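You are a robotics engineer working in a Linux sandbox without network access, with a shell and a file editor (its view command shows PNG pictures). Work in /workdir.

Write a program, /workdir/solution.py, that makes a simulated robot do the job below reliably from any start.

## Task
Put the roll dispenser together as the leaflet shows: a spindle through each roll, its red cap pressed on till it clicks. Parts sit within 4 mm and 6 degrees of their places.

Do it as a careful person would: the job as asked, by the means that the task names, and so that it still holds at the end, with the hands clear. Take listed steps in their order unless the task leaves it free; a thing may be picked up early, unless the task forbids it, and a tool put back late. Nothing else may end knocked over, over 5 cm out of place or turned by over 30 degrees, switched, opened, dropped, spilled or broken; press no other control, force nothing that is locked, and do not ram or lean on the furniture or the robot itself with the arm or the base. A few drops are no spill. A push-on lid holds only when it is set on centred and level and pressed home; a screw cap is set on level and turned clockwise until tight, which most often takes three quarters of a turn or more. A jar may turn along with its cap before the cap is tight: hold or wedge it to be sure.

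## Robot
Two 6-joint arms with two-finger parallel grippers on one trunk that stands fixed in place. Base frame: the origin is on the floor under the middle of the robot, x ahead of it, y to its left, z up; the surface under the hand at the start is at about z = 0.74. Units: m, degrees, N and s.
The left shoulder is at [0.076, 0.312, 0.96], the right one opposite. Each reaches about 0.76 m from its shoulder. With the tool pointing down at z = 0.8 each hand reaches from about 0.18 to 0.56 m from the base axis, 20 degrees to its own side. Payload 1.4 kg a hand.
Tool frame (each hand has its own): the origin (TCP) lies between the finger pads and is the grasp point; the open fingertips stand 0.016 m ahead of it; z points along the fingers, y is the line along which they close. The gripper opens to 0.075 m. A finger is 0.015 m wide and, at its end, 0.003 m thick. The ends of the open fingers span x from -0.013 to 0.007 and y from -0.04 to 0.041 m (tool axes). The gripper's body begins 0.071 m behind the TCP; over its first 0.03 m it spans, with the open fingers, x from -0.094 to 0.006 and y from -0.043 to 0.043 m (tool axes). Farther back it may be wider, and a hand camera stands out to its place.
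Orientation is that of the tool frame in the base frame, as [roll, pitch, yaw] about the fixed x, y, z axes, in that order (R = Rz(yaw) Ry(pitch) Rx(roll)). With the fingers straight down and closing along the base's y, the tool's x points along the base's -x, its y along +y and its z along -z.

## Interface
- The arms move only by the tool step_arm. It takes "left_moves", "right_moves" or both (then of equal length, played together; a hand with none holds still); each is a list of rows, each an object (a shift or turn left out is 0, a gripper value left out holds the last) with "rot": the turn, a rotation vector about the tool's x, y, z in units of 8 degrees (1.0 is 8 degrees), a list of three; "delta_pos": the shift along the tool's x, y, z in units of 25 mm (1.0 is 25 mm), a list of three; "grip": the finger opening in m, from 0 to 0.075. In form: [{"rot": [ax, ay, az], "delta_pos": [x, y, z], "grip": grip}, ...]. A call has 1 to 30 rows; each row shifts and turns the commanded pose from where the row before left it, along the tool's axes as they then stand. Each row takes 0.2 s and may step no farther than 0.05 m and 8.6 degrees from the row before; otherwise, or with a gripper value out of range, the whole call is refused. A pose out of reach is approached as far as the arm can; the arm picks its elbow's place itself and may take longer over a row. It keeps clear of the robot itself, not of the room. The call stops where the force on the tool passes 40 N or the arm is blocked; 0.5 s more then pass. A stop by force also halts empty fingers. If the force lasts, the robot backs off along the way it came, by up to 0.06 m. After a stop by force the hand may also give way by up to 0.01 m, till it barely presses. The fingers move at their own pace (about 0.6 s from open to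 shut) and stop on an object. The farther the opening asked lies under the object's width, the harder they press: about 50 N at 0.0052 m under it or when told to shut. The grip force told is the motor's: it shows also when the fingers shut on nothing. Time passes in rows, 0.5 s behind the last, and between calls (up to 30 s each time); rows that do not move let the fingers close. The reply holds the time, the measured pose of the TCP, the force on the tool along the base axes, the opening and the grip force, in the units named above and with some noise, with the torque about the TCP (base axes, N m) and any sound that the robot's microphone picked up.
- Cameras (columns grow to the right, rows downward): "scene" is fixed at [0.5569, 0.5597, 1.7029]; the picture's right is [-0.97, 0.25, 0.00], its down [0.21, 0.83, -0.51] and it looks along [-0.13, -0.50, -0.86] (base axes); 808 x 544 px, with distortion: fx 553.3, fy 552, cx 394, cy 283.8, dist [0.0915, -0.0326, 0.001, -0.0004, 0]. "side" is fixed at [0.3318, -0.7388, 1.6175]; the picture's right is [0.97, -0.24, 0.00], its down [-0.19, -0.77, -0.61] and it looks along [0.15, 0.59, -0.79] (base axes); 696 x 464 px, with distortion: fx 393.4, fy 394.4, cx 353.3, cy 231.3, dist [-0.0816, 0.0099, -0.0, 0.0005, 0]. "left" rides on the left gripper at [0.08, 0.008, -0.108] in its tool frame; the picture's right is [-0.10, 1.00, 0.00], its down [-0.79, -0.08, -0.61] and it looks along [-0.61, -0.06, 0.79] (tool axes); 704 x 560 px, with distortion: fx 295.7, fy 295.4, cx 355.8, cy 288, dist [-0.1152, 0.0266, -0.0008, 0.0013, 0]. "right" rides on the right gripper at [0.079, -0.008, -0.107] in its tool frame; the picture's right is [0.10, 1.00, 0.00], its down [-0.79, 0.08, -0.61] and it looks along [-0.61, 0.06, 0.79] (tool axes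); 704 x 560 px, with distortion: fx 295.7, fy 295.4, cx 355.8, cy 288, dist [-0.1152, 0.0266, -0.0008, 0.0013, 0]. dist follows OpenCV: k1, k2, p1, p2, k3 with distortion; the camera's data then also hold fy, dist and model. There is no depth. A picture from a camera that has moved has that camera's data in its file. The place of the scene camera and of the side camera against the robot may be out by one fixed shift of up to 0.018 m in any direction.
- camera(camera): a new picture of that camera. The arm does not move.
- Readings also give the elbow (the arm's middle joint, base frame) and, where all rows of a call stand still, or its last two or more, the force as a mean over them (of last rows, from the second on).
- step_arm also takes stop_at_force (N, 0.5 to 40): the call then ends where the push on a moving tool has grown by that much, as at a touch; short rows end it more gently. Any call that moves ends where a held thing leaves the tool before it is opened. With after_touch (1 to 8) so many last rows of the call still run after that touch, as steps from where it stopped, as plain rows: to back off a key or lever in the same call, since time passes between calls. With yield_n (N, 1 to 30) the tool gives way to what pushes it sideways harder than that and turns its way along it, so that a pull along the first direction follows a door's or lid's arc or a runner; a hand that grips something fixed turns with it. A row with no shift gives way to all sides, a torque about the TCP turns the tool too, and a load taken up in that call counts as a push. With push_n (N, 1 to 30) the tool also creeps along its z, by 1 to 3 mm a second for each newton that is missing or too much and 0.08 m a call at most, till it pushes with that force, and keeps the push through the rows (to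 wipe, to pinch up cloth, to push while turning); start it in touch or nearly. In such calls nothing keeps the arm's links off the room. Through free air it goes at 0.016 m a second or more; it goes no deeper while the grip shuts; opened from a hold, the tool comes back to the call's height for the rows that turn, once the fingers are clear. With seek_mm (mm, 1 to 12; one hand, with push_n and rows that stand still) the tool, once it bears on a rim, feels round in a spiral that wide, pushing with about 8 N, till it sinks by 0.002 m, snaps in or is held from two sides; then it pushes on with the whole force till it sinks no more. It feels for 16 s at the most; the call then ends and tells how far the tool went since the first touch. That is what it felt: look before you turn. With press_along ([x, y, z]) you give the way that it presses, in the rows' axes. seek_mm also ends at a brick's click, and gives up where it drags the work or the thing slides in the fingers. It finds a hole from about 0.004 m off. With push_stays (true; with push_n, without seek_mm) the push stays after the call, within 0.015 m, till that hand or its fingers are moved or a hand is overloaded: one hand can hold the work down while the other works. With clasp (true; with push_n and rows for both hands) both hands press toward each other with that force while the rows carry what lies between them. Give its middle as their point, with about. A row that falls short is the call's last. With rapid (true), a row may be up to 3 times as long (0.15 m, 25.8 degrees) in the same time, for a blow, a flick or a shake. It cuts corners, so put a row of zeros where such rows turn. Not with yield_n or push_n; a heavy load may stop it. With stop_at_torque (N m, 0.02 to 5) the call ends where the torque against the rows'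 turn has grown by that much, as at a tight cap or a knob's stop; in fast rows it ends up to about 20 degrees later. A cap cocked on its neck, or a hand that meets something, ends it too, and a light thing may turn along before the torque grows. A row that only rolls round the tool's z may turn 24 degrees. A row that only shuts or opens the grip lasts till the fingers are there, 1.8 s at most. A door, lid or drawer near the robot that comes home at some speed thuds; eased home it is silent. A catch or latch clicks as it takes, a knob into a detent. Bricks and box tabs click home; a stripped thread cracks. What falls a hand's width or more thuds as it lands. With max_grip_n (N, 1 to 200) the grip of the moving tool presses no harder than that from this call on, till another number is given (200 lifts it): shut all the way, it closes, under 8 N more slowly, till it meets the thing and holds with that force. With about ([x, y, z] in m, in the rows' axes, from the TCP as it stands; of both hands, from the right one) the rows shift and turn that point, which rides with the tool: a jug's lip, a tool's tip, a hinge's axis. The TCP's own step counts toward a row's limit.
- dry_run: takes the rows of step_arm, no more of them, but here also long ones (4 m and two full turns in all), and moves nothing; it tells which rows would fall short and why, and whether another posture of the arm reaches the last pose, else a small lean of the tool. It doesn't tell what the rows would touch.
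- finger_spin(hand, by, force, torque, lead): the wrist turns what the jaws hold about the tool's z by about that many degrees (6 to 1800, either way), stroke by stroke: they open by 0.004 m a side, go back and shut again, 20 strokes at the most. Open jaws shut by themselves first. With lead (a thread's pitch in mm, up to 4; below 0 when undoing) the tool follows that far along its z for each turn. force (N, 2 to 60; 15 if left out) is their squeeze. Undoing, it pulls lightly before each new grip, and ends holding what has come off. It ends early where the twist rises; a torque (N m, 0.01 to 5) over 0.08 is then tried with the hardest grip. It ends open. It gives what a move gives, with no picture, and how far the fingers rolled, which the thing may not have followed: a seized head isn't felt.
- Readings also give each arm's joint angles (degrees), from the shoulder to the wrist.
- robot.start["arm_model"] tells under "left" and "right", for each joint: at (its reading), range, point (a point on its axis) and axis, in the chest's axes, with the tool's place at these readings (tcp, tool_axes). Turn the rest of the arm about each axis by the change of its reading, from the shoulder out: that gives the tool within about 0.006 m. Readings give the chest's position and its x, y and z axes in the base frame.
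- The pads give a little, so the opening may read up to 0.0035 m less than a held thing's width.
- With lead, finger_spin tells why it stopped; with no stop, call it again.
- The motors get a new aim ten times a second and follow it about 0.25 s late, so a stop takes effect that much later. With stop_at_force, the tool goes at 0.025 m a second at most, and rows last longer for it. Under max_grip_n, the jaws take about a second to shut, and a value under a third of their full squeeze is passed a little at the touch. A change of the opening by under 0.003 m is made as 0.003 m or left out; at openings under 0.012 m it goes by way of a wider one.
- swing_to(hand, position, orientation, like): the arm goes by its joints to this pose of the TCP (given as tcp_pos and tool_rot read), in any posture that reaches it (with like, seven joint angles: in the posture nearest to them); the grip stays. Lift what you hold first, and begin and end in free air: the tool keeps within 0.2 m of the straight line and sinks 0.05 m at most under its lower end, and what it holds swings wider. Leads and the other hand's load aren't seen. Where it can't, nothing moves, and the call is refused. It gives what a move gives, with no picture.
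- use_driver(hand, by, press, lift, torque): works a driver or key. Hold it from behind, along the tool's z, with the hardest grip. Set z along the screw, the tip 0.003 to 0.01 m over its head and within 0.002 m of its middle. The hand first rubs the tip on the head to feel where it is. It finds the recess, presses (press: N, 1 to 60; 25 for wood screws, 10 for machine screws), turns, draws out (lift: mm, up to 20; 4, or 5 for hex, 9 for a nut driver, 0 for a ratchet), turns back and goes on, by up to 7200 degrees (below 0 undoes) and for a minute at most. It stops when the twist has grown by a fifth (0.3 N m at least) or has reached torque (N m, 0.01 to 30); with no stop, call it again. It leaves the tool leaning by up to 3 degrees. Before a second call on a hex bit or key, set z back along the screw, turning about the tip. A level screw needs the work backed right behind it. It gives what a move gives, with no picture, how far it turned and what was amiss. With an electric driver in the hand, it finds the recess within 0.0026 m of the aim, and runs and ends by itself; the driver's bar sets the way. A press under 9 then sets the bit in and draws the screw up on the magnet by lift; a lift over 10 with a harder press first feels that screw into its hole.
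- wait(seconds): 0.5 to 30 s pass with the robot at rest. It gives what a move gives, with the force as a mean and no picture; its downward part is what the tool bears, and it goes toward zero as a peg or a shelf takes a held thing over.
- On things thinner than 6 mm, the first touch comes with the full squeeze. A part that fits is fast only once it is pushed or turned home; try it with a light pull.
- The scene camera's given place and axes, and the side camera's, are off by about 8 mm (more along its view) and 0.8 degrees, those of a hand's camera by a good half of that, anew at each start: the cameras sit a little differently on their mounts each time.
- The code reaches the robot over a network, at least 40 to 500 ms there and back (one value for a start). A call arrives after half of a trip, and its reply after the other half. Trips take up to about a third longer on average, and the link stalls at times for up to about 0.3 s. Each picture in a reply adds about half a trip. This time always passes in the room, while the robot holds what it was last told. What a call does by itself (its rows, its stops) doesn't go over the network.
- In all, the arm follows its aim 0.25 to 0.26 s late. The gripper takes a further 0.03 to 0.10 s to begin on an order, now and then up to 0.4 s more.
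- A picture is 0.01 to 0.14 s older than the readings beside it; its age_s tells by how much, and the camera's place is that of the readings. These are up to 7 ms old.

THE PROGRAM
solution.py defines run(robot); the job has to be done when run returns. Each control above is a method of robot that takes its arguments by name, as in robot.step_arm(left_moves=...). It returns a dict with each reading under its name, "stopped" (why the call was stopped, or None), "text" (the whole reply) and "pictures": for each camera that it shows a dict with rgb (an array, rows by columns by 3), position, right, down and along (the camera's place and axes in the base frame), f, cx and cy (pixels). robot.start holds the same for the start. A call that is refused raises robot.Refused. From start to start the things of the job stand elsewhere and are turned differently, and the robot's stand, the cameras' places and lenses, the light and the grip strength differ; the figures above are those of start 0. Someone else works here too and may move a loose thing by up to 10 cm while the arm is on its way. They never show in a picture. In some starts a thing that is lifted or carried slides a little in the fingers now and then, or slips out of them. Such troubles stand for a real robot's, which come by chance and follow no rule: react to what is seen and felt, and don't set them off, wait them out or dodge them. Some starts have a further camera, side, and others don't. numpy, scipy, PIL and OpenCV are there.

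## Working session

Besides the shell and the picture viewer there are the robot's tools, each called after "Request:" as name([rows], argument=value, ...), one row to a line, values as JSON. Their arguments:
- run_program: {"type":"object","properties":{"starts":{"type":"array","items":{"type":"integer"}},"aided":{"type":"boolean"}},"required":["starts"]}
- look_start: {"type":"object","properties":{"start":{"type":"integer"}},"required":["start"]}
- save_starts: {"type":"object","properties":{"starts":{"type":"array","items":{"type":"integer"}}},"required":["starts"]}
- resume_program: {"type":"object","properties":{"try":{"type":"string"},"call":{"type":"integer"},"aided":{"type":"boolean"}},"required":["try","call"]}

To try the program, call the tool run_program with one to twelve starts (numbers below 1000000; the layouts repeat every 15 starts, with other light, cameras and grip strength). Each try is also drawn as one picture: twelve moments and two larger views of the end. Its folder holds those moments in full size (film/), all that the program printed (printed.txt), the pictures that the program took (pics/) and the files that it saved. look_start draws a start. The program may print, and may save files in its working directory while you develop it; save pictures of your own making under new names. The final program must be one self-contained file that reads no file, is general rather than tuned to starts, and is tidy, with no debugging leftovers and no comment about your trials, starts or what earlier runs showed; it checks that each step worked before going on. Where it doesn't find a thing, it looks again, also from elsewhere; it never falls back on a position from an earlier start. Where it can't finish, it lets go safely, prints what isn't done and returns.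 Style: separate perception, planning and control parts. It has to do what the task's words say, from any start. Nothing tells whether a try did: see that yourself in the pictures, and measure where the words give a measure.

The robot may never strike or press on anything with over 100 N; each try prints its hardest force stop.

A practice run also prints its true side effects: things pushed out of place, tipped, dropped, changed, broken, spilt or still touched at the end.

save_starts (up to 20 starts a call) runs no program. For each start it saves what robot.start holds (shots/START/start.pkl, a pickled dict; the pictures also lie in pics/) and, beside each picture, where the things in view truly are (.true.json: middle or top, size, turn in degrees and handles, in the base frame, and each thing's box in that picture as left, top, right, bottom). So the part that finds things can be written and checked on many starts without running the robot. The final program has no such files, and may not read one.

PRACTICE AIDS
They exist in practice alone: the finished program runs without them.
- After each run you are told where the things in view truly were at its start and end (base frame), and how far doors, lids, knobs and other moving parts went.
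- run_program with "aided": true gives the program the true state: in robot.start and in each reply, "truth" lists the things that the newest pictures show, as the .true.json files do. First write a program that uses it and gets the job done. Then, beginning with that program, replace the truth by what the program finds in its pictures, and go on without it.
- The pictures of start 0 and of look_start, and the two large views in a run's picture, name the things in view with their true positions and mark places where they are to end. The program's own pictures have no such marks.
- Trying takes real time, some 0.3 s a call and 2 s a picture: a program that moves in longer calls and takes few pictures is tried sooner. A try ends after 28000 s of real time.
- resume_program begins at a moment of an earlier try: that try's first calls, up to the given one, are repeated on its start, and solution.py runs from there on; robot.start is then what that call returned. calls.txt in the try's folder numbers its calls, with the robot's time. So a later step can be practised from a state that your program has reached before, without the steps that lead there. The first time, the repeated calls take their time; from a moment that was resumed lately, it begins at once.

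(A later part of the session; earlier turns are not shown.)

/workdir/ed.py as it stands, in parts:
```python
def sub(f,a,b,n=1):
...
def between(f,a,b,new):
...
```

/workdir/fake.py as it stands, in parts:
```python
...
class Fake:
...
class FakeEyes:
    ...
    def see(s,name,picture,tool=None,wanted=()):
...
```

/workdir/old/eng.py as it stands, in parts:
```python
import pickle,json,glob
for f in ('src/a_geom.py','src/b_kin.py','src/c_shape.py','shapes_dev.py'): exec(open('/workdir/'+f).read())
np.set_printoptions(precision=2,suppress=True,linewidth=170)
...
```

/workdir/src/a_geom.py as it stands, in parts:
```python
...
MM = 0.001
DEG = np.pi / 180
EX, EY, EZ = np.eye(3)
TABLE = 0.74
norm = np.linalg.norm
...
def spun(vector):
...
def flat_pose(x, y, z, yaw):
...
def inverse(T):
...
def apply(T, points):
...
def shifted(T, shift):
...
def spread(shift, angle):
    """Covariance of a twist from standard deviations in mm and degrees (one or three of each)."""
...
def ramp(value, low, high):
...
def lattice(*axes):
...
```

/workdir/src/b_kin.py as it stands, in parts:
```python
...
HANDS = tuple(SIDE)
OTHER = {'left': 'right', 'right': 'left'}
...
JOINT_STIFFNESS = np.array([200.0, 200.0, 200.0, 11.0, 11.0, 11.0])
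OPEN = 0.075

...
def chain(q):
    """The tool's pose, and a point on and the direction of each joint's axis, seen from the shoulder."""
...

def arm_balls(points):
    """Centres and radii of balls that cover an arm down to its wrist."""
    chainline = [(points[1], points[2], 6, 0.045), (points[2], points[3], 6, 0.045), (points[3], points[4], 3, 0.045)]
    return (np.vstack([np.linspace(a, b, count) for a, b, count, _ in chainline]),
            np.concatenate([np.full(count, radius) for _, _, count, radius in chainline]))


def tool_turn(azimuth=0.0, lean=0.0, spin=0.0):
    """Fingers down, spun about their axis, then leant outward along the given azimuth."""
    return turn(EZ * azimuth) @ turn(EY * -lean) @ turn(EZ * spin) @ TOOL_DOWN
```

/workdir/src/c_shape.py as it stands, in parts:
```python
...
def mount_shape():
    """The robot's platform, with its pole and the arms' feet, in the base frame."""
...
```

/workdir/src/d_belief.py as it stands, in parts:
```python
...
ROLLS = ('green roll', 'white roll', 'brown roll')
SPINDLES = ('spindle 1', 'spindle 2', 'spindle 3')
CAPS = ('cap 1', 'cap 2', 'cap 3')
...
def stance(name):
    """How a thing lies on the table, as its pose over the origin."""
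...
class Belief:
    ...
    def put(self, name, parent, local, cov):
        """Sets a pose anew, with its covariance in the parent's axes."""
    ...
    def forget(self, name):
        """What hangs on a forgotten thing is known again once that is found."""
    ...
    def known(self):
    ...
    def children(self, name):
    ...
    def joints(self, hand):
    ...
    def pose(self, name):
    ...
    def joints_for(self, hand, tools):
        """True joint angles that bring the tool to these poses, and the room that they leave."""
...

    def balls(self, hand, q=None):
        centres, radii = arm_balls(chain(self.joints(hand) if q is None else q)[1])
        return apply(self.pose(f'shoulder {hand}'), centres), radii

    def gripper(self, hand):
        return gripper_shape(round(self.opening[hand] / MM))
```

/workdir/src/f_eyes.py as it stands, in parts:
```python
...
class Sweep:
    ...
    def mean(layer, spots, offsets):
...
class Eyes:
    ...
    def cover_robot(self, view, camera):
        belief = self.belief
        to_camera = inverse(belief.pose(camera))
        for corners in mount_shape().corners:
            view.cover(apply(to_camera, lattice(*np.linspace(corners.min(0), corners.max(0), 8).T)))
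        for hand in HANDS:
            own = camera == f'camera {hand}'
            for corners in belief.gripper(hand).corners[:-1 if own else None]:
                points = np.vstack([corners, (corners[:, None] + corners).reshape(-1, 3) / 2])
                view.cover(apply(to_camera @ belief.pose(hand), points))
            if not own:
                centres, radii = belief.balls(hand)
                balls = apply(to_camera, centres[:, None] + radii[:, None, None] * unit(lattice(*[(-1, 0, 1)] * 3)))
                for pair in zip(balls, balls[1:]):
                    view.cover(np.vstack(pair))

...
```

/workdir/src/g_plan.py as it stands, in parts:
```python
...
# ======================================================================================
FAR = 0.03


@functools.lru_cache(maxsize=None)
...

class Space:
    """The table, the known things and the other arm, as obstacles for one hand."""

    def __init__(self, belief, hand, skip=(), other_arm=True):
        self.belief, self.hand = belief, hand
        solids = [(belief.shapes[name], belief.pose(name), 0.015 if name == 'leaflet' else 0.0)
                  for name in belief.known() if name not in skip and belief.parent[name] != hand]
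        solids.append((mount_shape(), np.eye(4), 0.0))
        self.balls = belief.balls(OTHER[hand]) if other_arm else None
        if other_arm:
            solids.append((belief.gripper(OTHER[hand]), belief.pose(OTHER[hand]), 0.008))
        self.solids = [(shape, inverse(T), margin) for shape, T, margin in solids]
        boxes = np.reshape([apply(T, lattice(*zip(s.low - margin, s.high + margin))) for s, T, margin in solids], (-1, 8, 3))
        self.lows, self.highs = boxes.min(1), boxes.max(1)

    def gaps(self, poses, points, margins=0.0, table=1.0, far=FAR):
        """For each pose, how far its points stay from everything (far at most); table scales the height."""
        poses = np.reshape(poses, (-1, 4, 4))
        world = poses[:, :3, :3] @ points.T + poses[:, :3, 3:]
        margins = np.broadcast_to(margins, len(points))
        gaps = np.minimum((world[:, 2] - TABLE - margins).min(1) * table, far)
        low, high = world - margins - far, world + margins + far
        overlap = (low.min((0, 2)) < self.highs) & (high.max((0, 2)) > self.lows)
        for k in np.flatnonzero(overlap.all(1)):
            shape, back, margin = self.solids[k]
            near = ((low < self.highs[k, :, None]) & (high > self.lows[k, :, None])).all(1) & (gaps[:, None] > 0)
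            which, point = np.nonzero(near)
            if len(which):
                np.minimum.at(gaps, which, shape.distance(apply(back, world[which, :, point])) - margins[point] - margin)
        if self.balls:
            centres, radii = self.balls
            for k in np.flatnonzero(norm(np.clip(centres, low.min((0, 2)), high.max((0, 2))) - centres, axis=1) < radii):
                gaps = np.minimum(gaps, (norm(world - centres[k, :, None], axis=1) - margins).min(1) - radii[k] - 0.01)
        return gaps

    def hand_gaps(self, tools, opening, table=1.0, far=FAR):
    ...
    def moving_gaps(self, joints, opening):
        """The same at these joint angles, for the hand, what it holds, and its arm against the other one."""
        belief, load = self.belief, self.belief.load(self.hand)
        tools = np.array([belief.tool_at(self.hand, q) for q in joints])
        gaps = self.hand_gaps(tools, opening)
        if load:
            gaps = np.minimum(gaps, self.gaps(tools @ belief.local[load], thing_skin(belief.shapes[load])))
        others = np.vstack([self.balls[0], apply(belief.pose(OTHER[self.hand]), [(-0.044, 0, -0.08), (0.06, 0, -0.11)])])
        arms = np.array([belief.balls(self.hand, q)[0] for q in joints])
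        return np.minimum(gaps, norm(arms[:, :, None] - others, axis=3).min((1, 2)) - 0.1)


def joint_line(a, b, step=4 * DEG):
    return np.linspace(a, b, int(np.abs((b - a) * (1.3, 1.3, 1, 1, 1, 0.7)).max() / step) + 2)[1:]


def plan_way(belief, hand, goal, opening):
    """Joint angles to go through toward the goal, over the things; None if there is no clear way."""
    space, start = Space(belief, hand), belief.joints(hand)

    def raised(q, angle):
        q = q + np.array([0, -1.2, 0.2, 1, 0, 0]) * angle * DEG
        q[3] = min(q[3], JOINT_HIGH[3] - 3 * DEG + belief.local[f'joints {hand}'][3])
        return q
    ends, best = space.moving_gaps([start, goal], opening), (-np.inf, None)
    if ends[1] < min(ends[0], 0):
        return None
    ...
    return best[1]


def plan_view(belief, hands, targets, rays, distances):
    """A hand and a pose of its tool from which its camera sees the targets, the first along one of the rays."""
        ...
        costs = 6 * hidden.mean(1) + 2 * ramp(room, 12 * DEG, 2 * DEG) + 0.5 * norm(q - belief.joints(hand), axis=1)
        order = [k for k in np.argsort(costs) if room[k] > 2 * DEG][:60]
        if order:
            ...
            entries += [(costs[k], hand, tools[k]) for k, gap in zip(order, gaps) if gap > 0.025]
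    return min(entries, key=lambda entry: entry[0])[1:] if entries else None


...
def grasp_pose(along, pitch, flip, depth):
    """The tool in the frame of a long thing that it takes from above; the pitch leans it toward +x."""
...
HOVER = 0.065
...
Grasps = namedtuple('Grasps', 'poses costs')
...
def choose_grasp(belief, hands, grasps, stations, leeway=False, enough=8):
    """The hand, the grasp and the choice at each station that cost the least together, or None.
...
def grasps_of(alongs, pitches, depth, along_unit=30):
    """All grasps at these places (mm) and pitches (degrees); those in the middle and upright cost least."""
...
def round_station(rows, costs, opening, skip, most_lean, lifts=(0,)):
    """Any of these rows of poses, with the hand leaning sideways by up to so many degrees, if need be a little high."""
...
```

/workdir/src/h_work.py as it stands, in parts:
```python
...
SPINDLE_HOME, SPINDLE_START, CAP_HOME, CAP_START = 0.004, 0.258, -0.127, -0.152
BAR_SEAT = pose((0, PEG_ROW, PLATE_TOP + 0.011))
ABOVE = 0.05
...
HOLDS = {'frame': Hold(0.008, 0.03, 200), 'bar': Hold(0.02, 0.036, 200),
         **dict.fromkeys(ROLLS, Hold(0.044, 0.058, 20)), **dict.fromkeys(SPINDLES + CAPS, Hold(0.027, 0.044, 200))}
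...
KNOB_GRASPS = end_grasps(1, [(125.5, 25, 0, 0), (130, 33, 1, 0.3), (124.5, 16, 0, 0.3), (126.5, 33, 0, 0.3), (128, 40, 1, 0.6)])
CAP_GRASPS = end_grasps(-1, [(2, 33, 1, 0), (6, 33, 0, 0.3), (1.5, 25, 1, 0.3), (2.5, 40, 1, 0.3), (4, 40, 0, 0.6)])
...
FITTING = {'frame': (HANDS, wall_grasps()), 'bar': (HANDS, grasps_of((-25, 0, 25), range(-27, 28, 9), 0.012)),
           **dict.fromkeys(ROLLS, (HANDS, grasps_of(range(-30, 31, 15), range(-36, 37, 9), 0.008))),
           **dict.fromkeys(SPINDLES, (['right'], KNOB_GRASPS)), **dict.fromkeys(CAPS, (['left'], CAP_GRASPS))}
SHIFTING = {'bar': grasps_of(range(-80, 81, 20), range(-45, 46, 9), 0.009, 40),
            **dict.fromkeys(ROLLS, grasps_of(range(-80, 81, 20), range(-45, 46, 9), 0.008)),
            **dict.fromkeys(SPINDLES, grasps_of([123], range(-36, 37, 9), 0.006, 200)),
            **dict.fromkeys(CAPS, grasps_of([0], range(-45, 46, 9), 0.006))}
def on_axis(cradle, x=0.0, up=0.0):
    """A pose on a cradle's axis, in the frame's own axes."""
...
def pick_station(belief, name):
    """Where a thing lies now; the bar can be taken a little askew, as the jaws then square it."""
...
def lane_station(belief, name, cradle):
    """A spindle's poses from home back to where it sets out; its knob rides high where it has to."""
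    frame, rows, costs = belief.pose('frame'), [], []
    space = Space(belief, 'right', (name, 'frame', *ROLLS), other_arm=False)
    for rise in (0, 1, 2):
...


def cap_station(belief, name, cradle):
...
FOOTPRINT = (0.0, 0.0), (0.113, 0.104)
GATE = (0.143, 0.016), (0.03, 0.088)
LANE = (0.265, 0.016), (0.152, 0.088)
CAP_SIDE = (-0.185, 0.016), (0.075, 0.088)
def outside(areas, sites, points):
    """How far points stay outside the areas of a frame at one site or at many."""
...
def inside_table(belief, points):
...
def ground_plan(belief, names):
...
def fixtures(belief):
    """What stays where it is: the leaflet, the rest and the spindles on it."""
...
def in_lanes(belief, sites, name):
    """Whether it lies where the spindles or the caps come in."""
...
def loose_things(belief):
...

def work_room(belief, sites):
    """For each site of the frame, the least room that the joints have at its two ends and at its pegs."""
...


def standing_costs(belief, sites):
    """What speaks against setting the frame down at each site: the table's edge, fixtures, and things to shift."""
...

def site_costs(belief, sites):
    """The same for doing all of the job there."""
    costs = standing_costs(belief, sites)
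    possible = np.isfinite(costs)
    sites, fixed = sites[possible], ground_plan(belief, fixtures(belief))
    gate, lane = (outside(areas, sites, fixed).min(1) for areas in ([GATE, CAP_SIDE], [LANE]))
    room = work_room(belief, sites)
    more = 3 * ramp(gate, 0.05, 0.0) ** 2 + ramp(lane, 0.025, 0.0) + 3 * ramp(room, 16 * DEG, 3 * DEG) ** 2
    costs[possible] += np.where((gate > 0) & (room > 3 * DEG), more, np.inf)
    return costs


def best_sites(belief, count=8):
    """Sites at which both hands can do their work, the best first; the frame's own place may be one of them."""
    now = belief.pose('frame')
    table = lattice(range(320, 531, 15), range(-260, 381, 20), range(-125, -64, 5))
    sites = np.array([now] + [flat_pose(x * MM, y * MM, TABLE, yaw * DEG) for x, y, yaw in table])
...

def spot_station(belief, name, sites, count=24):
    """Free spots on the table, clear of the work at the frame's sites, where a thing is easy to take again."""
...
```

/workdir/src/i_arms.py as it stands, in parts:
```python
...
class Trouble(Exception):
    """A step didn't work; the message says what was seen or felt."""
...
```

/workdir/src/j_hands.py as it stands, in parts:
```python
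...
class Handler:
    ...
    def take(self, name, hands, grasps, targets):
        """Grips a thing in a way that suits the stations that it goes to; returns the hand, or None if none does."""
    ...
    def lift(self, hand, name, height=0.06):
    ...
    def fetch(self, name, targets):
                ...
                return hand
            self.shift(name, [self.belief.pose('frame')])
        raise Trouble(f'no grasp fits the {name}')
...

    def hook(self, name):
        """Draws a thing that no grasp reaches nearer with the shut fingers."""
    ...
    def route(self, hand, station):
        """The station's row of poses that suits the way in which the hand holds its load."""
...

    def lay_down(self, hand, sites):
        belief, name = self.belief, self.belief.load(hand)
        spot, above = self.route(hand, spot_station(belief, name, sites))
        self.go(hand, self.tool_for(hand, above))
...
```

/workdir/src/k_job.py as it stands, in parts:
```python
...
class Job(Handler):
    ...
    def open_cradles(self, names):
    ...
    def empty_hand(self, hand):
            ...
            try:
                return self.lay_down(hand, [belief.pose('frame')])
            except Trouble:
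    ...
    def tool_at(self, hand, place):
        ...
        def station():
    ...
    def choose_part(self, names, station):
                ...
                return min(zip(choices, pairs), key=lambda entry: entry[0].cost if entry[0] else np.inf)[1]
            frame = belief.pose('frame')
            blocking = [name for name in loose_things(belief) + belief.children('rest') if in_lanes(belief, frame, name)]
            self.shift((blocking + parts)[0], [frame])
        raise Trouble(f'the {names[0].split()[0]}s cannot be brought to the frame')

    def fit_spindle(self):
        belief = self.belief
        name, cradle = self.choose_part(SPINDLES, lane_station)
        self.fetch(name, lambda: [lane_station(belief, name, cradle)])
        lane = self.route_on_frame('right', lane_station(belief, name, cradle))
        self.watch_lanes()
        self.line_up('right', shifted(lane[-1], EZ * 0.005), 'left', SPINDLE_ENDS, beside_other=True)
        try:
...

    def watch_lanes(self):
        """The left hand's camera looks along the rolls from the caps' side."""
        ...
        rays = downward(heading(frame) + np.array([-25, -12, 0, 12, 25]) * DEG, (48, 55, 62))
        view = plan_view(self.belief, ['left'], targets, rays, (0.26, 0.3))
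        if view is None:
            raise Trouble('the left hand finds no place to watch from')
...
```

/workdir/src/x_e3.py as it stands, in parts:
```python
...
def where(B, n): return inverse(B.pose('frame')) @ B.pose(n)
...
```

View /workdir/v/c.png

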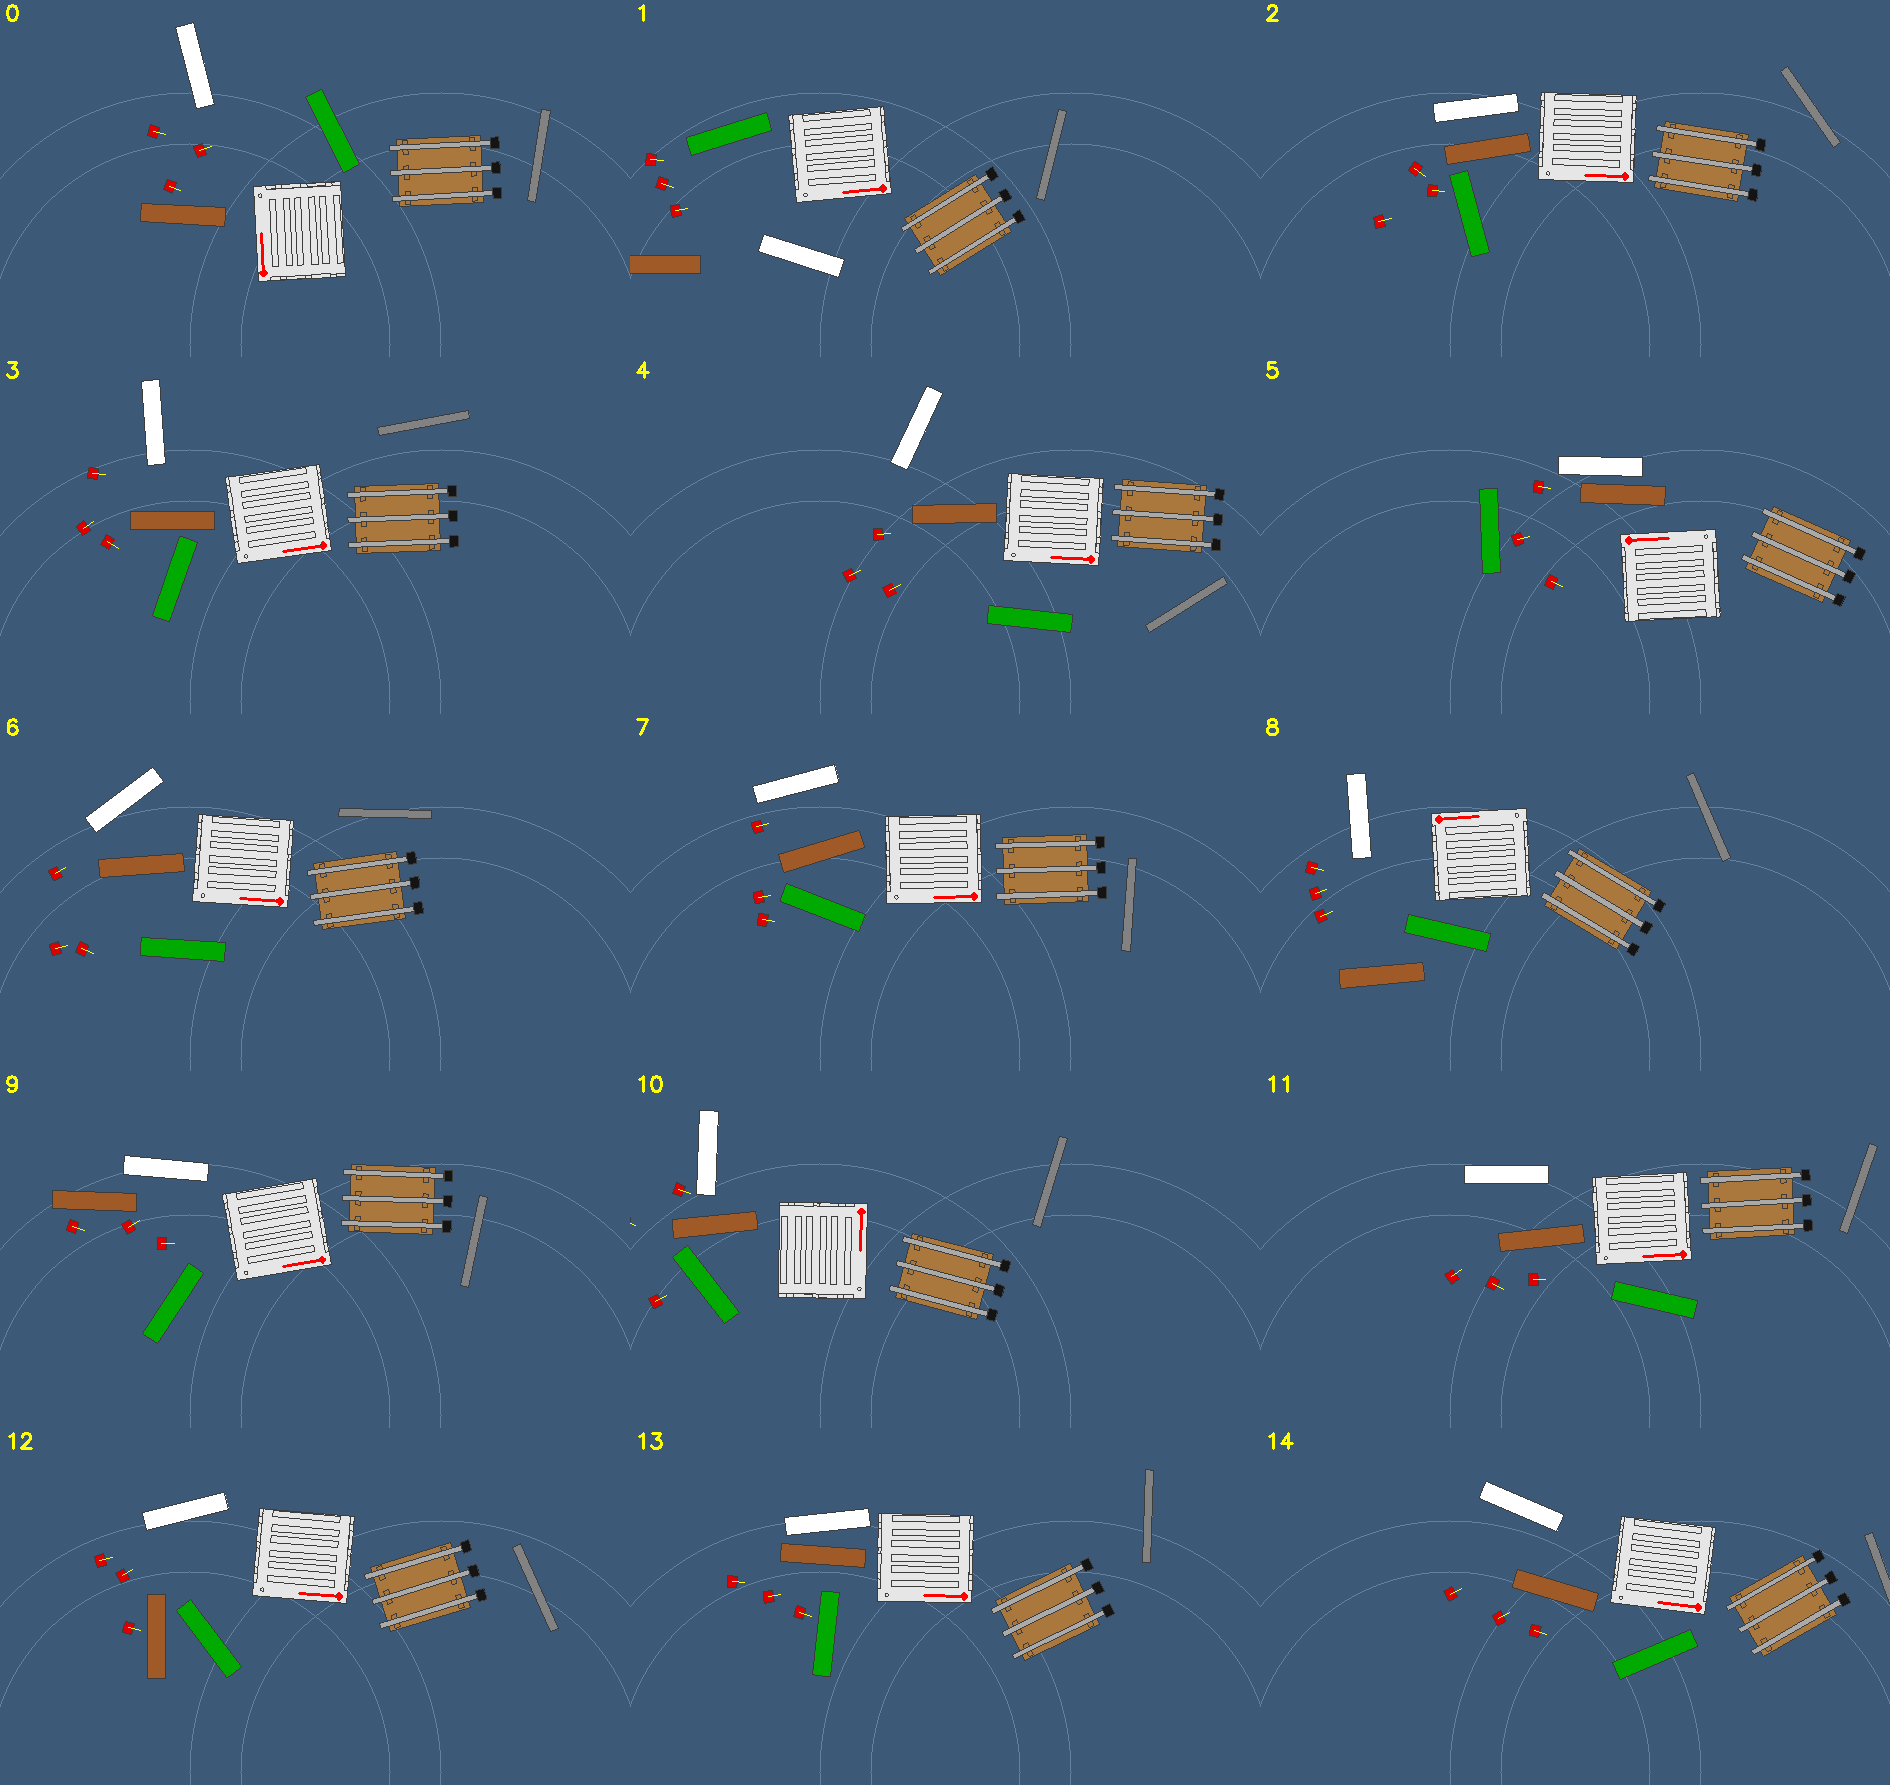

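```bash
cd /workdir && python3 - <<'EOF'
exec(open('ed.py').read())
between('h_work.py',"def work_room(","def standing_costs(",'''def rooms_along(belief, hand, rows, grasps, leans=(-22, -11, 0, 11, 22)):
    """The joints' least room along rows of poses, for each grasp, with the hand leaning as suits it best."""
    tools = np.array([[spun(EX * lean * DEG) @ grasp for grasp in grasps] for lean in leans])
    room = belief.joints_for(hand, rows[..., None, None, :, :] @ tools)[1].min(-3)
    return (room - (np.array(leans)[:, None] / 11) ** 2 * DEG).max(-2)


def work_costs(belief, sites):
    """How near to their limits the joints come in the work at each site of the frame."""
    def rooms(hand, xs, grasps):
        rows = np.array([[on_axis(cradle, x, 0.01) for x in xs] for cradle in (0, 2)])
        return rooms_along(belief, hand, sites[:, None, None] @ rows, grasps.poses)
    lanes = rooms('right', (SPINDLE_HOME, 0.09, 0.18, SPINDLE_START), KNOB_GRASPS)
    caps = rooms('left', (CAP_HOME, CAP_START), CAP_GRASPS)
    row = sites[:, None] @ [BAR_SEAT, shifted(BAR_SEAT, EZ * HOVER)]
    bar = np.max([rooms_along(belief, hand, row, grasps_of([0], (-9, 9), 0.012).poses, [0]) for hand in HANDS], (0, 2))
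    room = np.min([*lanes.max(2).T, *caps.max(2).T, bar], 0)
    costs = np.where(room > 3 * DEG, 3 * ramp(room, 16 * DEG, 3 * DEG) ** 2, np.inf)
    for name in filter(belief.knows, SPINDLES):
        picks = rooms_along(belief, 'right', belief.pose(name)[None], KNOB_GRASPS.poses)
        costs += ramp(np.minimum(lanes, picks).max(2), min(picks.max(), 8 * DEG), -2 * DEG).mean(1)
    return costs


''')
between('h_work.py',"def site_costs(","def best_sites(",'''def site_costs(belief, sites):
    """The same for doing all of the job there."""
    costs, fixed = standing_costs(belief, sites), ground_plan(belief, fixtures(belief))
    gate, lane = (outside(areas, sites, fixed).min(1) for areas in ([GATE, CAP_SIDE], [LANE]))
    costs += np.where(gate > 0, 3 * ramp(gate, 0.05, 0.0) ** 2 + ramp(lane, 0.025, 0.0), np.inf)
    for batch in np.array_split(np.flatnonzero(np.isfinite(costs)), 10):
        costs[batch] += work_costs(belief, sites[batch])
    return costs


''')
sub('h_work.py',"lattice(range(320, 531, 15), range(-260, 381, 20), range(-125, -64, 5))","lattice(range(320, 531, 15), range(-260, 381, 20), range(-120, -59, 6))")
between('h_work.py',"def spot_station(",None,'''def usable_grasps(belief, name, stations):
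    """The hands and grasps with which a part can be fitted at the stations."""
    hands, grasps = FITTING[name]
    pairs = itertools.product(hands, grasps.poses[np.argsort(grasps.costs)[:10]])
    return [(hand, grasp) for hand, grasp in pairs
            if choose_grasp(belief, [hand], Grasps(grasp[None], np.zeros(1)), stations)]


def free_spots(belief, name, sites):
    """Poses of a thing on the table that are clear of the work at the frame's sites, and their room."""
    shape = belief.shapes[name]
    table = lattice(range(250, 561, 30), range(-600, 601, 30), range(0, 360, 30))
    spots = np.array([flat_pose(x * MM, y * MM, 0, yaw * DEG) for x, y, yaw in table]) @ stance(name)
    axis = spots[:, None, :3, 3] + spots[:, None, :3, 0] * np.linspace(shape.low[0], shape.high[0], 9)[:, None]
    others = ground_plan(belief, [other for other in belief.known() if other != name and belief.parent[other] not in HANDS])
    gaps = [cKDTree(others[:, :2]).query(axis[..., :2])[0], inside_table(belief, axis) - 0.01, axis[..., 0] - 0.18]
    for site in sites:
        gaps.append(outside([FOOTPRINT], site, axis) - 0.015)
        if name not in ROLLS:
            gaps.append(outside([LANE, CAP_SIDE], site, axis))
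    gap = np.min(gaps, (0, 2)) - shape.high[1]
    return spots[gap > 0.024], gap[gap > 0.024]


def spot_station(belief, name, sites, uses):
    """The best free spots for a thing, from which one of these hands and grasps can take it again."""
    def room(pairs):
        return np.max([belief.joints_for(hand, spots @ grasp)[1] for hand, grasp in pairs], 0)
    spots, gap = free_spots(belief, name, sites)
    later = room(uses or usable_grasps(belief, name, []))
    costs = 2 * ramp(gap, 0.06, 0.024) ** 2 + 3 * ramp(later, 16 * DEG, 0) ** 2 + 10 * ramp(later, 5 * DEG, -20 * DEG)
    costs += 1.5 * norm(spots[:, :2, 3] - belief.pose(name)[:2, 3], axis=1)
    yaws, best = np.arctan2(spots[:, 1, 0], spots[:, 0, 0]).round(2), set()
    for hand in HANDS:
        upright = SHIFTING[name].poses[np.argsort(SHIFTING[name].costs)[:2]]
        own = costs + 3 * ramp(room((hand, grasp) for grasp in upright), 10 * DEG, -10 * DEG)
        best.update(k for yaw in set(yaws) for k in np.argsort(own + 99 * (yaws != yaw))[:2])
    rows = [[spots[k], shifted(spots[k], EZ * ABOVE)] for k in best]
    return round_station(rows, costs[list(best)], HOLDS[name].opening, (name,), 0 if name == 'bar' else 18)
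''')
between('g_plan.py',"class Space:","    def gaps(",'''class Space:
    """The table, the known things and the other arm at each of the given postures, as obstacles for one hand."""

    def __init__(self, belief, hand, skip=(), postures=()):
        self.belief, self.hand, other = belief, hand, OTHER[hand]
        solids = [(belief.shapes[name], belief.pose(name), 0.015 if name == 'leaflet' else 0.0)
                  for name in belief.known() if name not in skip and belief.parent[name] != hand]
        solids.append((mount_shape(), np.eye(4), 0.0))
        solids += [(belief.gripper(other), belief.tool_at(other, q), 0.008) for q in postures]
        self.arm = np.reshape([belief.balls(other, q) for q in postures], (-1, 3))
        self.hands = np.reshape([apply(belief.tool_at(other, q), HAND_BALLS) for q in postures], (-1, 3))
        self.solids = [(shape, inverse(T), margin) for shape, T, margin in solids]
        boxes = np.array([apply(T, lattice(*zip(s.low - margin, s.high + margin))) for s, T, margin in solids])
        self.lows, self.highs = boxes.min(1), boxes.max(1)

''')
between('g_plan.py',"        if self.balls:","        return gaps\n",'''        for centre in self.arm:
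            if norm(np.clip(centre, low.min((0, 2)), high.max((0, 2))) - centre) < ARM_RADIUS:
                gaps = np.minimum(gaps, (norm(world - centre[:, None], axis=1) - margins).min(1) - ARM_RADIUS - 0.01)
''')
between('g_plan.py',"        others = np.vstack([self.balls[0]","def joint_line",'''        arms = np.array([belief.balls(self.hand, q) for q in joints])
        apart = norm(arms[:, :, None] - np.vstack([self.arm, self.hands]), axis=3).min((1, 2), initial=1.0)
        return np.minimum(gaps, apart - 2 * ARM_RADIUS - 0.01)


''')
sub('g_plan.py',"FAR = 0.03\n","FAR = 0.03\nHAND_BALLS = ((-0.044, 0, -0.08), (0.06, 0, -0.11))\n")
sub('g_plan.py',"Space(belief, hand), belief.joints(hand)","Space(belief, hand, postures=[belief.joints(OTHER[hand])]), belief.joints(hand)")
for f in ('g_plan.py','h_work.py','j_hands.py'): sub(f,", other_arm=False","",0)
between('b_kin.py',"def arm_balls(","def tool_turn",'''def arm_balls(points):
    """Centres of balls that cover an arm down to its wrist."""
    return np.vstack([np.linspace(a, b, count) for a, b, count in zip(points[1:], points[2:], (6, 6, 3))])


''')
sub('b_kin.py',"OPEN = 0.075","ARM_RADIUS, OPEN = 0.045, 0.075")
between('d_belief.py',"    def balls(","    def gripper",'''    def balls(self, hand, q):
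        return apply(self.pose(f'shoulder {hand}'), arm_balls(chain(q)[1]))

''')
sub('f_eyes.py',"centres, radii = belief.balls(hand)\n","centres = belief.balls(hand, belief.joints(hand))\n")
sub('f_eyes.py',"radii[:, None, None] * unit","ARM_RADIUS * unit")
sub('g_plan.py',"def plan_view(belief, hands, targets, rays, distances):","def plan_view(belief, hands, targets, rays, distances, postures=()):")
between('g_plan.py',"        order = [k for k in np.argsort(costs) if room","    return min(entries",'''        space = Space(belief, hand, postures=postures)
        for k in [k for k in np.argsort(costs) if room[k] > 2 * DEG][:150]:
            if space.moving_gaps([q[k]], OPEN)[0] > 0.025:
                entries.append((costs[k], hand, tools[k]))
                break
''')
sub('k_job.py',"        self.watch_lanes()\n","        self.watch_lane(lane)\n")
sub('k_job.py',"def watch_lanes(self):","def watch_lane(self, lane):")
sub('k_job.py',"        view = plan_view(self.belief, ['left'], targets, rays, (0.26, 0.3))\n","""        postures = self.belief.joints_for('right', [self.belief.pose('right'), self.tool_at('right', lane[0])])[0]
        view = plan_view(self.belief, ['left'], targets, rays, (0.26, 0.3), postures)
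""")
between('j_hands.py',"            self.shift(name, [self.belief.pose('frame')])","    def hook",'''            uses = usable_grasps(self.belief, name, targets())
            if not uses:
                break
            self.shift(name, [self.belief.pose('frame')], uses)
        raise Trouble(f'no grasp fits the {name}')

    def shift(self, name, sites, uses=()):
        """Moves a thing to a free spot that is clear of the frame's work at the sites."""
        spots = spot_station(self.belief, name, sites, uses)
        hand = self.take(name, HANDS, SHIFTING[name], lambda: [spots])
        if hand:
            self.lift(hand, name)
            self.lay_down(hand, spot_station(self.belief, name, sites, uses))
        else:
            self.hook(name)

''')
sub('j_hands.py',"def lay_down(self, hand, sites):","def lay_down(self, hand, spots):")
sub('j_hands.py',"self.route(hand, spot_station(belief, name, sites))","self.route(hand, spots)")
sub('k_job.py',"self.lay_down(hand, [belief.pose('frame')])","self.lay_down(hand, spot_station(belief, name, [belief.pose('frame')], ()))")
between('k_job.py',"            frame = belief.pose('frame')\n            blocking","        raise Trouble(f'the {names[0]",'''            frame = belief.pose('frame')
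            blocking = [name for name in loose_things(belief) + belief.children('rest') if in_lanes(belief, frame, name)]
            uses = [use for cradle in self.open_cradles(names)
                    for use in usable_grasps(belief, parts[0], [station(belief, parts[0], cradle)])]
            if uses:
                self.shift(parts[0], [frame], uses)
            elif blocking:
                self.shift(blocking[0], [frame])
''')
EOF
grep -n "balls" src/*.py | grep -v "^src/x_" | cut -c1-150
(timeout 570 python3 fake.py 1 14 > f0.txt 2>&1 ) & timeout 570 python3 fake.py 1 4 > f1.txt 2>&1; wait; head -40 f0.txt | cut -c1-300|grep -v took; head -40 f1.txt | cut -c1-300 | grep -v took
```

```text
src/b_kin.py:72:def arm_balls(points):
src/b_kin.py:73:    """Centres of balls that cover an arm down to its wrist."""
src/d_belief.py:195:    def balls(self, hand, q):
src/d_belief.py:196:        return apply(self.pose(f'shoulder {hand}'), arm_balls(chain(q)[1]))
src/f_eyes.py:141:                centres = belief.balls(hand, belief.joints(hand))
src/f_eyes.py:142:                balls = apply(to_camera, centres[:, None] + ARM_RADIUS * unit(lattice(*[(-1, 0, 1)] * 3)))
src/f_eyes.py:143:                for pair in zip(balls, balls[1:]):
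src/g_plan.py:33:        self.arm = np.reshape([belief.balls(other, q) for q in postures], (-1, 3))
src/g_plan.py:69:        arms = np.array([belief.balls(self.hand, q) for q in joints])
      54 left let go cap 2 at [550. 210. 754.] -30 lean 9
      76 left let go cap 3 at [550. 300. 754.] 0 lean 9
     104 right let go frame at [349. 259. 740.] -90 lean 20
     134 left let go green roll at [425. 259. 776.] -90 lean 18
     158 left let go white roll at [365. 259. 776.] -90 lean 0
     184 left let go brown roll at [305. 259. 776.] -90 lean 0
     208 right let go spindle 1 at [ 550. -180.  750.] -90 lean 20
     250 right let go spindle 1 at [305. 256. 777.] -90 lean 33
     275 right let go spindle 2 at [ 550. -180.  750.] -90 lean 20
     313 right let go spindle 2 at [425. 256. 777.] -90 lean 34
     338 right let go spindle 3 at [ 550. -180.  750.] -90 lean 29
     377 right let go spindle 3 at [365. 256. 777.] -90 lean 35
     404 left let go cap 1 at [550. 120. 754.] -90 lean 6
     448 left let go cap 1 at [425. 386. 779.] -90 lean 25
     452 right let go spindle 2 at [425. 256. 777.] -90 lean 33
     480 left let go cap 2 at [550. 180. 754.] -90 lean 9
     523 left let go cap 2 at [365. 386. 779.] -90 lean 25
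     527 right let go spindle 3 at [365. 256. 777.] -90 lean 33
     555 left let go cap 3 at [550. 270. 754.] 60 lean 9
      58 left let go brown roll at [550. 240. 762.] 0 lean 9
      81 right let go frame at [455. -20. 740.] -114 lean 0
     109 right let go green roll at [524. -51. 775.] -114 lean 18
     138 left let go white roll at [ 400. -240.  762.] -30 lean 45
     167 right let go white roll at [469. -27. 775.] 66 lean 9
     196 left let go brown roll at [414.  -2. 775.] -114 lean 9
     235 right let go spindle 1 at [523. -54. 777.] -114 lean 29
     272 right let go spindle 2 at [250.  90. 750.] -90 lean 29
     311 right let go spindle 2 at [468. -29. 777.] -114 lean 33
     341 right let go spindle 3 at [250.  90. 750.] -90 lean 20
     380 right let go spindle 3 at [413.  -5. 777.] -114 lean 33
     417 left let go cap 3 at [466. 114. 779.] -114 lean 33
     421 right let go spindle 3 at [413.  -5. 777.] -114 lean 33
     458 left let go cap 2 at [521.  89. 779.] -114 lean 35
     461 right let go spindle 2 at [468. -29. 777.] -114 lean 33
     501 left let go cap 1 at [576.  65. 779.] -114 lean 43
     505 right let go spindle 1 at [523. -54. 777.] -114 lean 33
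     539 right let go bar at [373.  16. 764.] 66 lean 18
The dispenser is put together.
== 4: t 562 calls 270 pics 63 compute 11 (worst 4.0) real~27 min frame [455. -20.] -114 takes 18 
```

```bash
cd /workdir && cat > t10.py <<'EOF'
import sys; A=sys.argv[1:]; sys.argv=['x']
exec(open('fake.py').read())
def setup(s):
    R=Fake(s); J=Job(R); R.job=J; J.eyes=FakeEyes(J.belief,R); J.eyes.see('left',None);J.eyes.see('right',None); J.eyes.see('scene',None); return R,J,J.belief
if A:
  for s in map(int,A):
    R,J,B=setup(s); print(s,B.table_top)
    xs=range(320,531,30); ys=range(300,-261,-40); yaws=np.arange(-120,-59,6)
    sites=np.array([flat_pose(x*MM,y*MM,TABLE,a*DEG) for x,y,a in lattice(xs,ys,yaws)])
    c=site_costs(B,sites).reshape(len(xs),len(ys),-1); w=work_costs(B,sites).reshape(c.shape)
    print('    ',*['%8d'%y for y in ys])
    for i,x in list(enumerate(xs))[::-1]: print(x,*['%4.1f%4d'%(c[i,j].min(),yaws[c[i,j].argmin()]) if np.isfinite(c[i,j].min()) else ' (%4.1f) '%w[i,j].min() for j in range(len(ys))])
EOF
python3 t10.py 14 4 7
```

```text
14 (array([ 0.18, -0.81]), array([1.01, 0.39]))
          300      260      220      180      140      100       60       20      -20      -60     -100     -140     -180     -220     -260
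530  ( inf)   ( inf)   ( inf)   1.5 -90  0.3 -90  0.0 -90  0.6 -96  1.0 -96  1.1 -96  1.3 -96  1.9 -96  ( inf)   ( inf)   ( inf)   ( inf) 
500  ( inf)   ( inf)   0.9 -90  0.0 -90  0.0 -90  0.0 -96  0.7 -96  1.0-102  1.0 -96  1.0 -96  1.0 -96  1.7 -96  ( inf)   ( inf)   ( inf) 
470  ( inf)   0.8 -90  0.0 -90  0.0 -96  0.0 -96  0.0-102  0.8 -96  1.0-102  1.0 -90  1.0 -96  1.0-102  1.0 -96  4.0-102  ( inf)   ( inf) 
440  ( 0.9)   0.0 -90  0.0 -96  0.0-102  0.0-102  0.0-108  0.1-108  1.0-108  1.0 -90  1.0 -96  1.0-102  1.0 -96  3.3 -96  ( 0.5)   ( inf) 
410  ( 0.0)   0.0 -90  0.0-102  0.0-102  0.0-102  0.0-102  0.3-108  0.9-108  1.0 -90  1.0 -96  1.0-102  1.0 -90  3.6 -96  ( 0.0)   ( 0.6) 
380  ( 0.0)   0.0 -90  0.0-102  0.0-102  0.0-102  0.0-102  0.2-102  1.0 -84  1.0 -90  1.0 -96  1.0-102  1.0 -90  2.8-108  ( 0.0)   ( 0.1) 
350  ( 0.0)   0.0 -90  0.0 -96  0.0 -96  0.0 -90  0.0 -96  0.3 -96  1.0 -84  1.0 -90  1.0 -96  1.0 -96  1.0 -90  2.0-102  8.2-114  ( 0.0) 
320  ( 0.9)   2.1 -96  1.8 -72  1.5 -78  1.5 -78  1.5 -78  1.6 -78  2.5 -78  2.5 -78  2.5 -78  2.5 -78  2.5 -78  2.9 -78  5.4-102  ( 1.3) 
4 (array([ 0.11, -0.87]), array([0.94, 0.32]))
          300      260      220      180      140      100       60       20      -20      -60     -100     -140     -180     -220     -260
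530  ( inf)   ( inf)   ( inf)   2.5 -90  1.4 -90  3.1-102  ( 0.0)   ( 0.0)   ( 0.1)   ( 0.3)   ( 0.9)   ( inf)   ( inf)   ( inf)   ( inf) 
500  ( inf)   ( inf)   3.1 -90  0.4 -90  0.2 -96  0.3 -96  0.2-102  1.6-102  2.7-102  4.1 -96  ( 0.0)   ( 0.7)   ( inf)   ( inf)   ( inf) 
470  ( inf)   ( 0.8)   1.8 -90  0.0 -96  0.0 -96  0.0-102  0.0-102  1.0-102  1.0 -96  1.0 -96  1.0 -96  1.3 -96  2.9 -96  ( inf)   ( inf) 
440  ( 0.9)   ( 0.0)   1.8 -90  0.0 -96  0.0-102  0.0-108  0.0-108  0.3-108  0.7-114  1.0-114  1.0-102  1.0-102  1.2 -96  ( 0.5)   ( inf) 
410  ( 0.0)   ( 0.0)   1.8 -90  0.0 -96  0.0-102  0.0-102  0.0 -96  0.2-108  1.0-108  1.0 -96  0.6-108  0.7-114  1.3 -96  ( 0.0)   ( 0.6) 
380  ( 0.0)   ( 0.0)   1.8 -90  0.0 -96  0.0-102  0.0-102  0.0-102  0.7-102  1.0 -90  0.6-102  0.7-102  0.1-108  1.1 -90  3.3-114  ( 0.1) 
350  ( 0.0)   ( 0.0)   1.8 -90  0.0 -96  0.0 -90  0.0 -96  0.0 -78  0.7 -78  0.5 -96  0.6 -96  0.2-102  0.1-102  0.6-102  0.9-108  3.7-114
320  ( 0.9)   ( 1.1)   4.2 -90  1.5 -78  1.5 -78  1.5 -78  1.5 -78  1.9 -78  2.0 -96  2.0 -96  2.0 -96  2.0 -96  1.5-102  1.6-102  1.4-108
7 (array([ 0.26, -0.58]), array([1.09, 0.62]))
          300      260      220      180      140      100       60       20      -20      -60     -100     -140     -180     -220     -260
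530  ( inf)   ( inf)   ( inf)   3.7 -90  2.0 -90  1.3 -90  3.5 -90  ( 0.0)   ( 0.1)   ( 0.3)   ( 0.9)   ( inf)   ( inf)   ( inf)   ( inf) 
500  ( inf)   ( inf)   2.8 -90  1.7 -90  1.2 -84  1.4 -90  3.3 -90  ( 0.0)   ( 0.0)   ( 0.0)   ( 0.0)   ( 0.7)   ( inf)   ( inf)   ( inf) 
470  ( inf)   2.7 -90  1.7 -90  1.6 -84  1.2 -84  1.1 -84  3.4 -84  ( 0.0)   ( 0.0)   ( 0.0)   ( 0.0)   ( 0.0)   ( 0.9)   ( inf)   ( inf) 
440  2.6 -96  1.7 -90  1.7 -96  1.1 -78  1.3 -78  1.1 -84  2.9 -84  ( 0.0)   ( 0.0)   ( 0.0)   ( 0.0)   ( 0.0)   ( 0.0)   ( 0.5)   ( inf) 
410  1.6 -90  1.5-108  1.0-108  1.3 -78  1.1 -78  1.0 -78  2.6 -84  ( 0.0)   ( 0.0)   ( 0.0)   ( 0.0)   ( 0.0)   ( 0.0)   ( 0.0)   ( 0.6) 
380  1.4 -84  1.6-102  1.7 -90  1.7 -90  1.7 -84  1.6 -84  2.5 -84  ( 0.0)   ( 0.0)   ( 0.0)   ( 0.0)   ( 0.0)   ( 0.0)   ( 0.0)   ( 0.1) 
350  3.5 -90  3.7 -90  3.7 -90  3.7 -90  3.7 -90  3.7 -90  6.3 -90  ( 0.0)   ( 0.0)   ( 0.0)   ( 0.0)   ( 0.0)   ( 0.0)   ( 0.0)   ( 0.0) 
320  ( 1.6)   ( 1.8)   ( 2.1)   ( 2.2)   ( 1.9)   ( 1.5)   ( 1.5)   ( 1.5)   ( 1.5)   ( 1.5)   ( 1.5)   ( 1.5)   ( 1.5)   ( 1.5)   ( 1.4) 
```

```bash
cd /workdir && cat > t11.py <<'EOF'
import sys; AA=sys.argv[1:]; sys.argv=['x']
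exec(open('t10.py').read())
def per(B,st,h='right',G=KNOB_GRASPS):
    return np.array([(lambda c:c.cost if c else 9)(choose_grasp(B,[h],Grasps(g[None],np.zeros(1)),[st])) for g in G.poses])
for s,site in ((14,(349,259,-90)),(4,(455,-20,-114))):
    R,J,B=setup(s)
    for n in SPINDLES: print(s,n,rooms_along(B,'right',B.pose(n)[None],KNOB_GRASPS.poses)/DEG,per(B,pick_station(B,n)))
    B.put('frame',None,flat_pose(site[0]*MM,site[1]*MM,TABLE,site[2]*DEG),spread(1,1))
    for k,n in enumerate(ROLLS): B.put(n,'frame',on_axis(k),spread(1,1))
    for n in CAPS+('bar',): B.forget(n)
    for c in range(3): print('lane',c,rooms_along(B,'right',B.pose('frame')@[on_axis(c,x,.01) for x in (.004,.09,.18,.258)],KNOB_GRASPS.poses)/DEG,per(B,lane_station(B,'spindle 1',c)))
    for c in range(3): print('cap',c,rooms_along(B,'left',B.pose('frame')@[on_axis(c,x,.01) for x in (CAP_HOME,CAP_START)],CAP_GRASPS.poses)/DEG,per(B,cap_station(B,'cap 1',c),'left',CAP_GRASPS))
EOF
python3 t11.py
```

```text
14 spindle 1 [-11.99 -34.28  -7.   -18.45 -37.16] [9 9 9 9 9]
14 spindle 2 [-10.61 -32.45  -7.   -17.15 -36.69] [9 9 9 9 9]
14 spindle 3 [ -9.14 -31.35  -7.   -15.74 -33.11] [9 9 9 9 9]
lane 0 [-15.76  26.1  -15.81 -15.61  29.22] [9.   0.15 9.   9.   0.  ]
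lane 1 [-20.89  30.96 -20.79 -20.54  34.46] [9.   0.15 9.   9.   0.  ]
lane 2 [-26.97  33.7  -26.69 -26.39  33.74] [9.   0.15 9.   9.   0.  ]
cap 0 [29.97  1.07 34.11 25.79 -3.  ] [0.11 9.   0.05 0.21 9.  ]
cap 1 [36.35 -1.1  39.21 32.5  -4.65] [0.11 9.   0.05 0.13 9.  ]
cap 2 [32.69 -4.76 34.   27.1  -8.46] [0.11 9.   0.05 0.13 9.  ]
4 spindle 1 [ -8.   -21.19  -2.71  -9.34 -25.01] [9.   9.   2.08 9.   9.  ]
4 spindle 2 [ -7.   -17.15  -7.    -8.   -21.05] [9 9 9 9 9]
4 spindle 3 [ -7.   -13.61  -7.    -8.   -17.86] [9 9 9 9 9]
lane 0 [-2.49 22.   -3.66 -1.81 17.61] [3.57 0.15 3.7  3.72 0.  ]
lane 1 [-7.59 20.64 -8.57 -7.14 15.78] [9.   0.15 9.   9.   0.  ]
lane 2 [-14.45  15.93 -14.63 -14.31  12.52] [9.   0.24 9.   9.   0.08]
cap 0 [-2.14 12.5   5.7  -7.    9.52] [2.11 3.65 1.33 9.   1.73]
cap 1 [17.26 15.15 20.96 13.02 11.24] [0.43 0.96 0.15 0.63 0.28]
cap 2 [28.09 15.48 31.18 24.78 11.51] [0.11 0.51 0.05 0.15 0.08]
```

```bash
cd /workdir && cat > t11.py <<'EOF'
import sys; AA=sys.argv[1:]; sys.argv=['x']
exec(open('t10.py').read())
np.set_printoptions(precision=0)
P=range(-32,33,8)
print(list(P))
for s in range(15):
    R,J,B=setup(s)
    r=[np.min([rooms_along(B,'right',B.pose(n)[None],[grasp_pose(.124,p*DEG,f,.006) for p in P])/DEG for n in SPINDLES],0) for f in (0,1)]
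    print(s,'flip0',r[0],'flip1',r[1])
EOF
python3 t11.py
```

```text
[-32, -24, -16, -8, 0, 8, 16, 24, 32]
0 flip0 [34. 33. 31. 29. 26. 23. 19. 13.  6.] flip1 [23. 20. 17. 14. 11.  8.  5.  1. -4.]
1 flip0 [28. 31. 34. 35. 37. 35. 33. 30. 26.] flip1 [34. 33. 32. 28. 26. 21. 17. 13.  8.]
2 flip0 [27. 29. 32. 31. 29. 27. 24. 21. 16.] flip1 [27. 29. 27. 26. 24. 21. 17. 13.  8.]
3 flip0 [24. 26. 29. 30. 29. 27. 24. 21. 17.] flip1 [24. 27. 28. 27. 25. 24. 20. 16. 12.]
4 flip0 [15. 11.  5. -7. -7. -7. -7. -7. -9.] flip1 [ -2.  -2.  -3.  -4.  -6.  -8. -12. -16. -20.]
5 flip0 [32. 30. 28. 25. 22. 17. 11.  2. -7.] flip1 [14. 12. 10.  8.  5.  2. -1. -5. -9.]
6 flip0 [18. 23. 26. 28. 29. 32. 30. 28. 25.] flip1 [24. 27. 30. 31. 30. 28. 27. 23. 18.]
7 flip0 [28. 28. 28. 26. 25. 22. 19. 14.  8.] flip1 [24. 26. 24. 22. 21. 18. 14. 11.  6.]
8 flip0 [-28. -26. -24. -23. -22. -21. -20. -21. -21.] flip1 [15. 23. 28. 34. 38. 39. 37. 33. 28.]
9 flip0 [14. 16. 17. 17. 16. 14. 12.  8.  2.] flip1 [ 2.  8. 12. 14. 16. 17. 17. 16. 14.]
10 flip0 [-22. -19. -17. -15. -13. -11.  -9.  -8.  -7.] flip1 [18. 24. 30. 34. 38. 37. 39. 37. 35.]
11 flip0 [ 9.  5. -3. -7. -7. -7. -7. -7. -8.] flip1 [  6.   5.   4.   3.  -0.  -7.  -7. -10. -14.]
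12 flip0 [28. 26. 23. 20. 16. 10.  1. -7. -7.] flip1 [ 12.  11.   9.   7.   4.   2.  -1.  -5. -11.]
13 flip0 [36. 34. 31. 27. 23. 18. 11.  1. -8.] flip1 [  3.   2.   0.  -2.  -3.  -5.  -8. -10. -16.]
14 flip0 [ 20.  13.   3.  -7.  -7.  -7.  -7. -11. -18.] flip1 [-37. -38. -38. -37. -36. -34. -34. -34. -34.]
```

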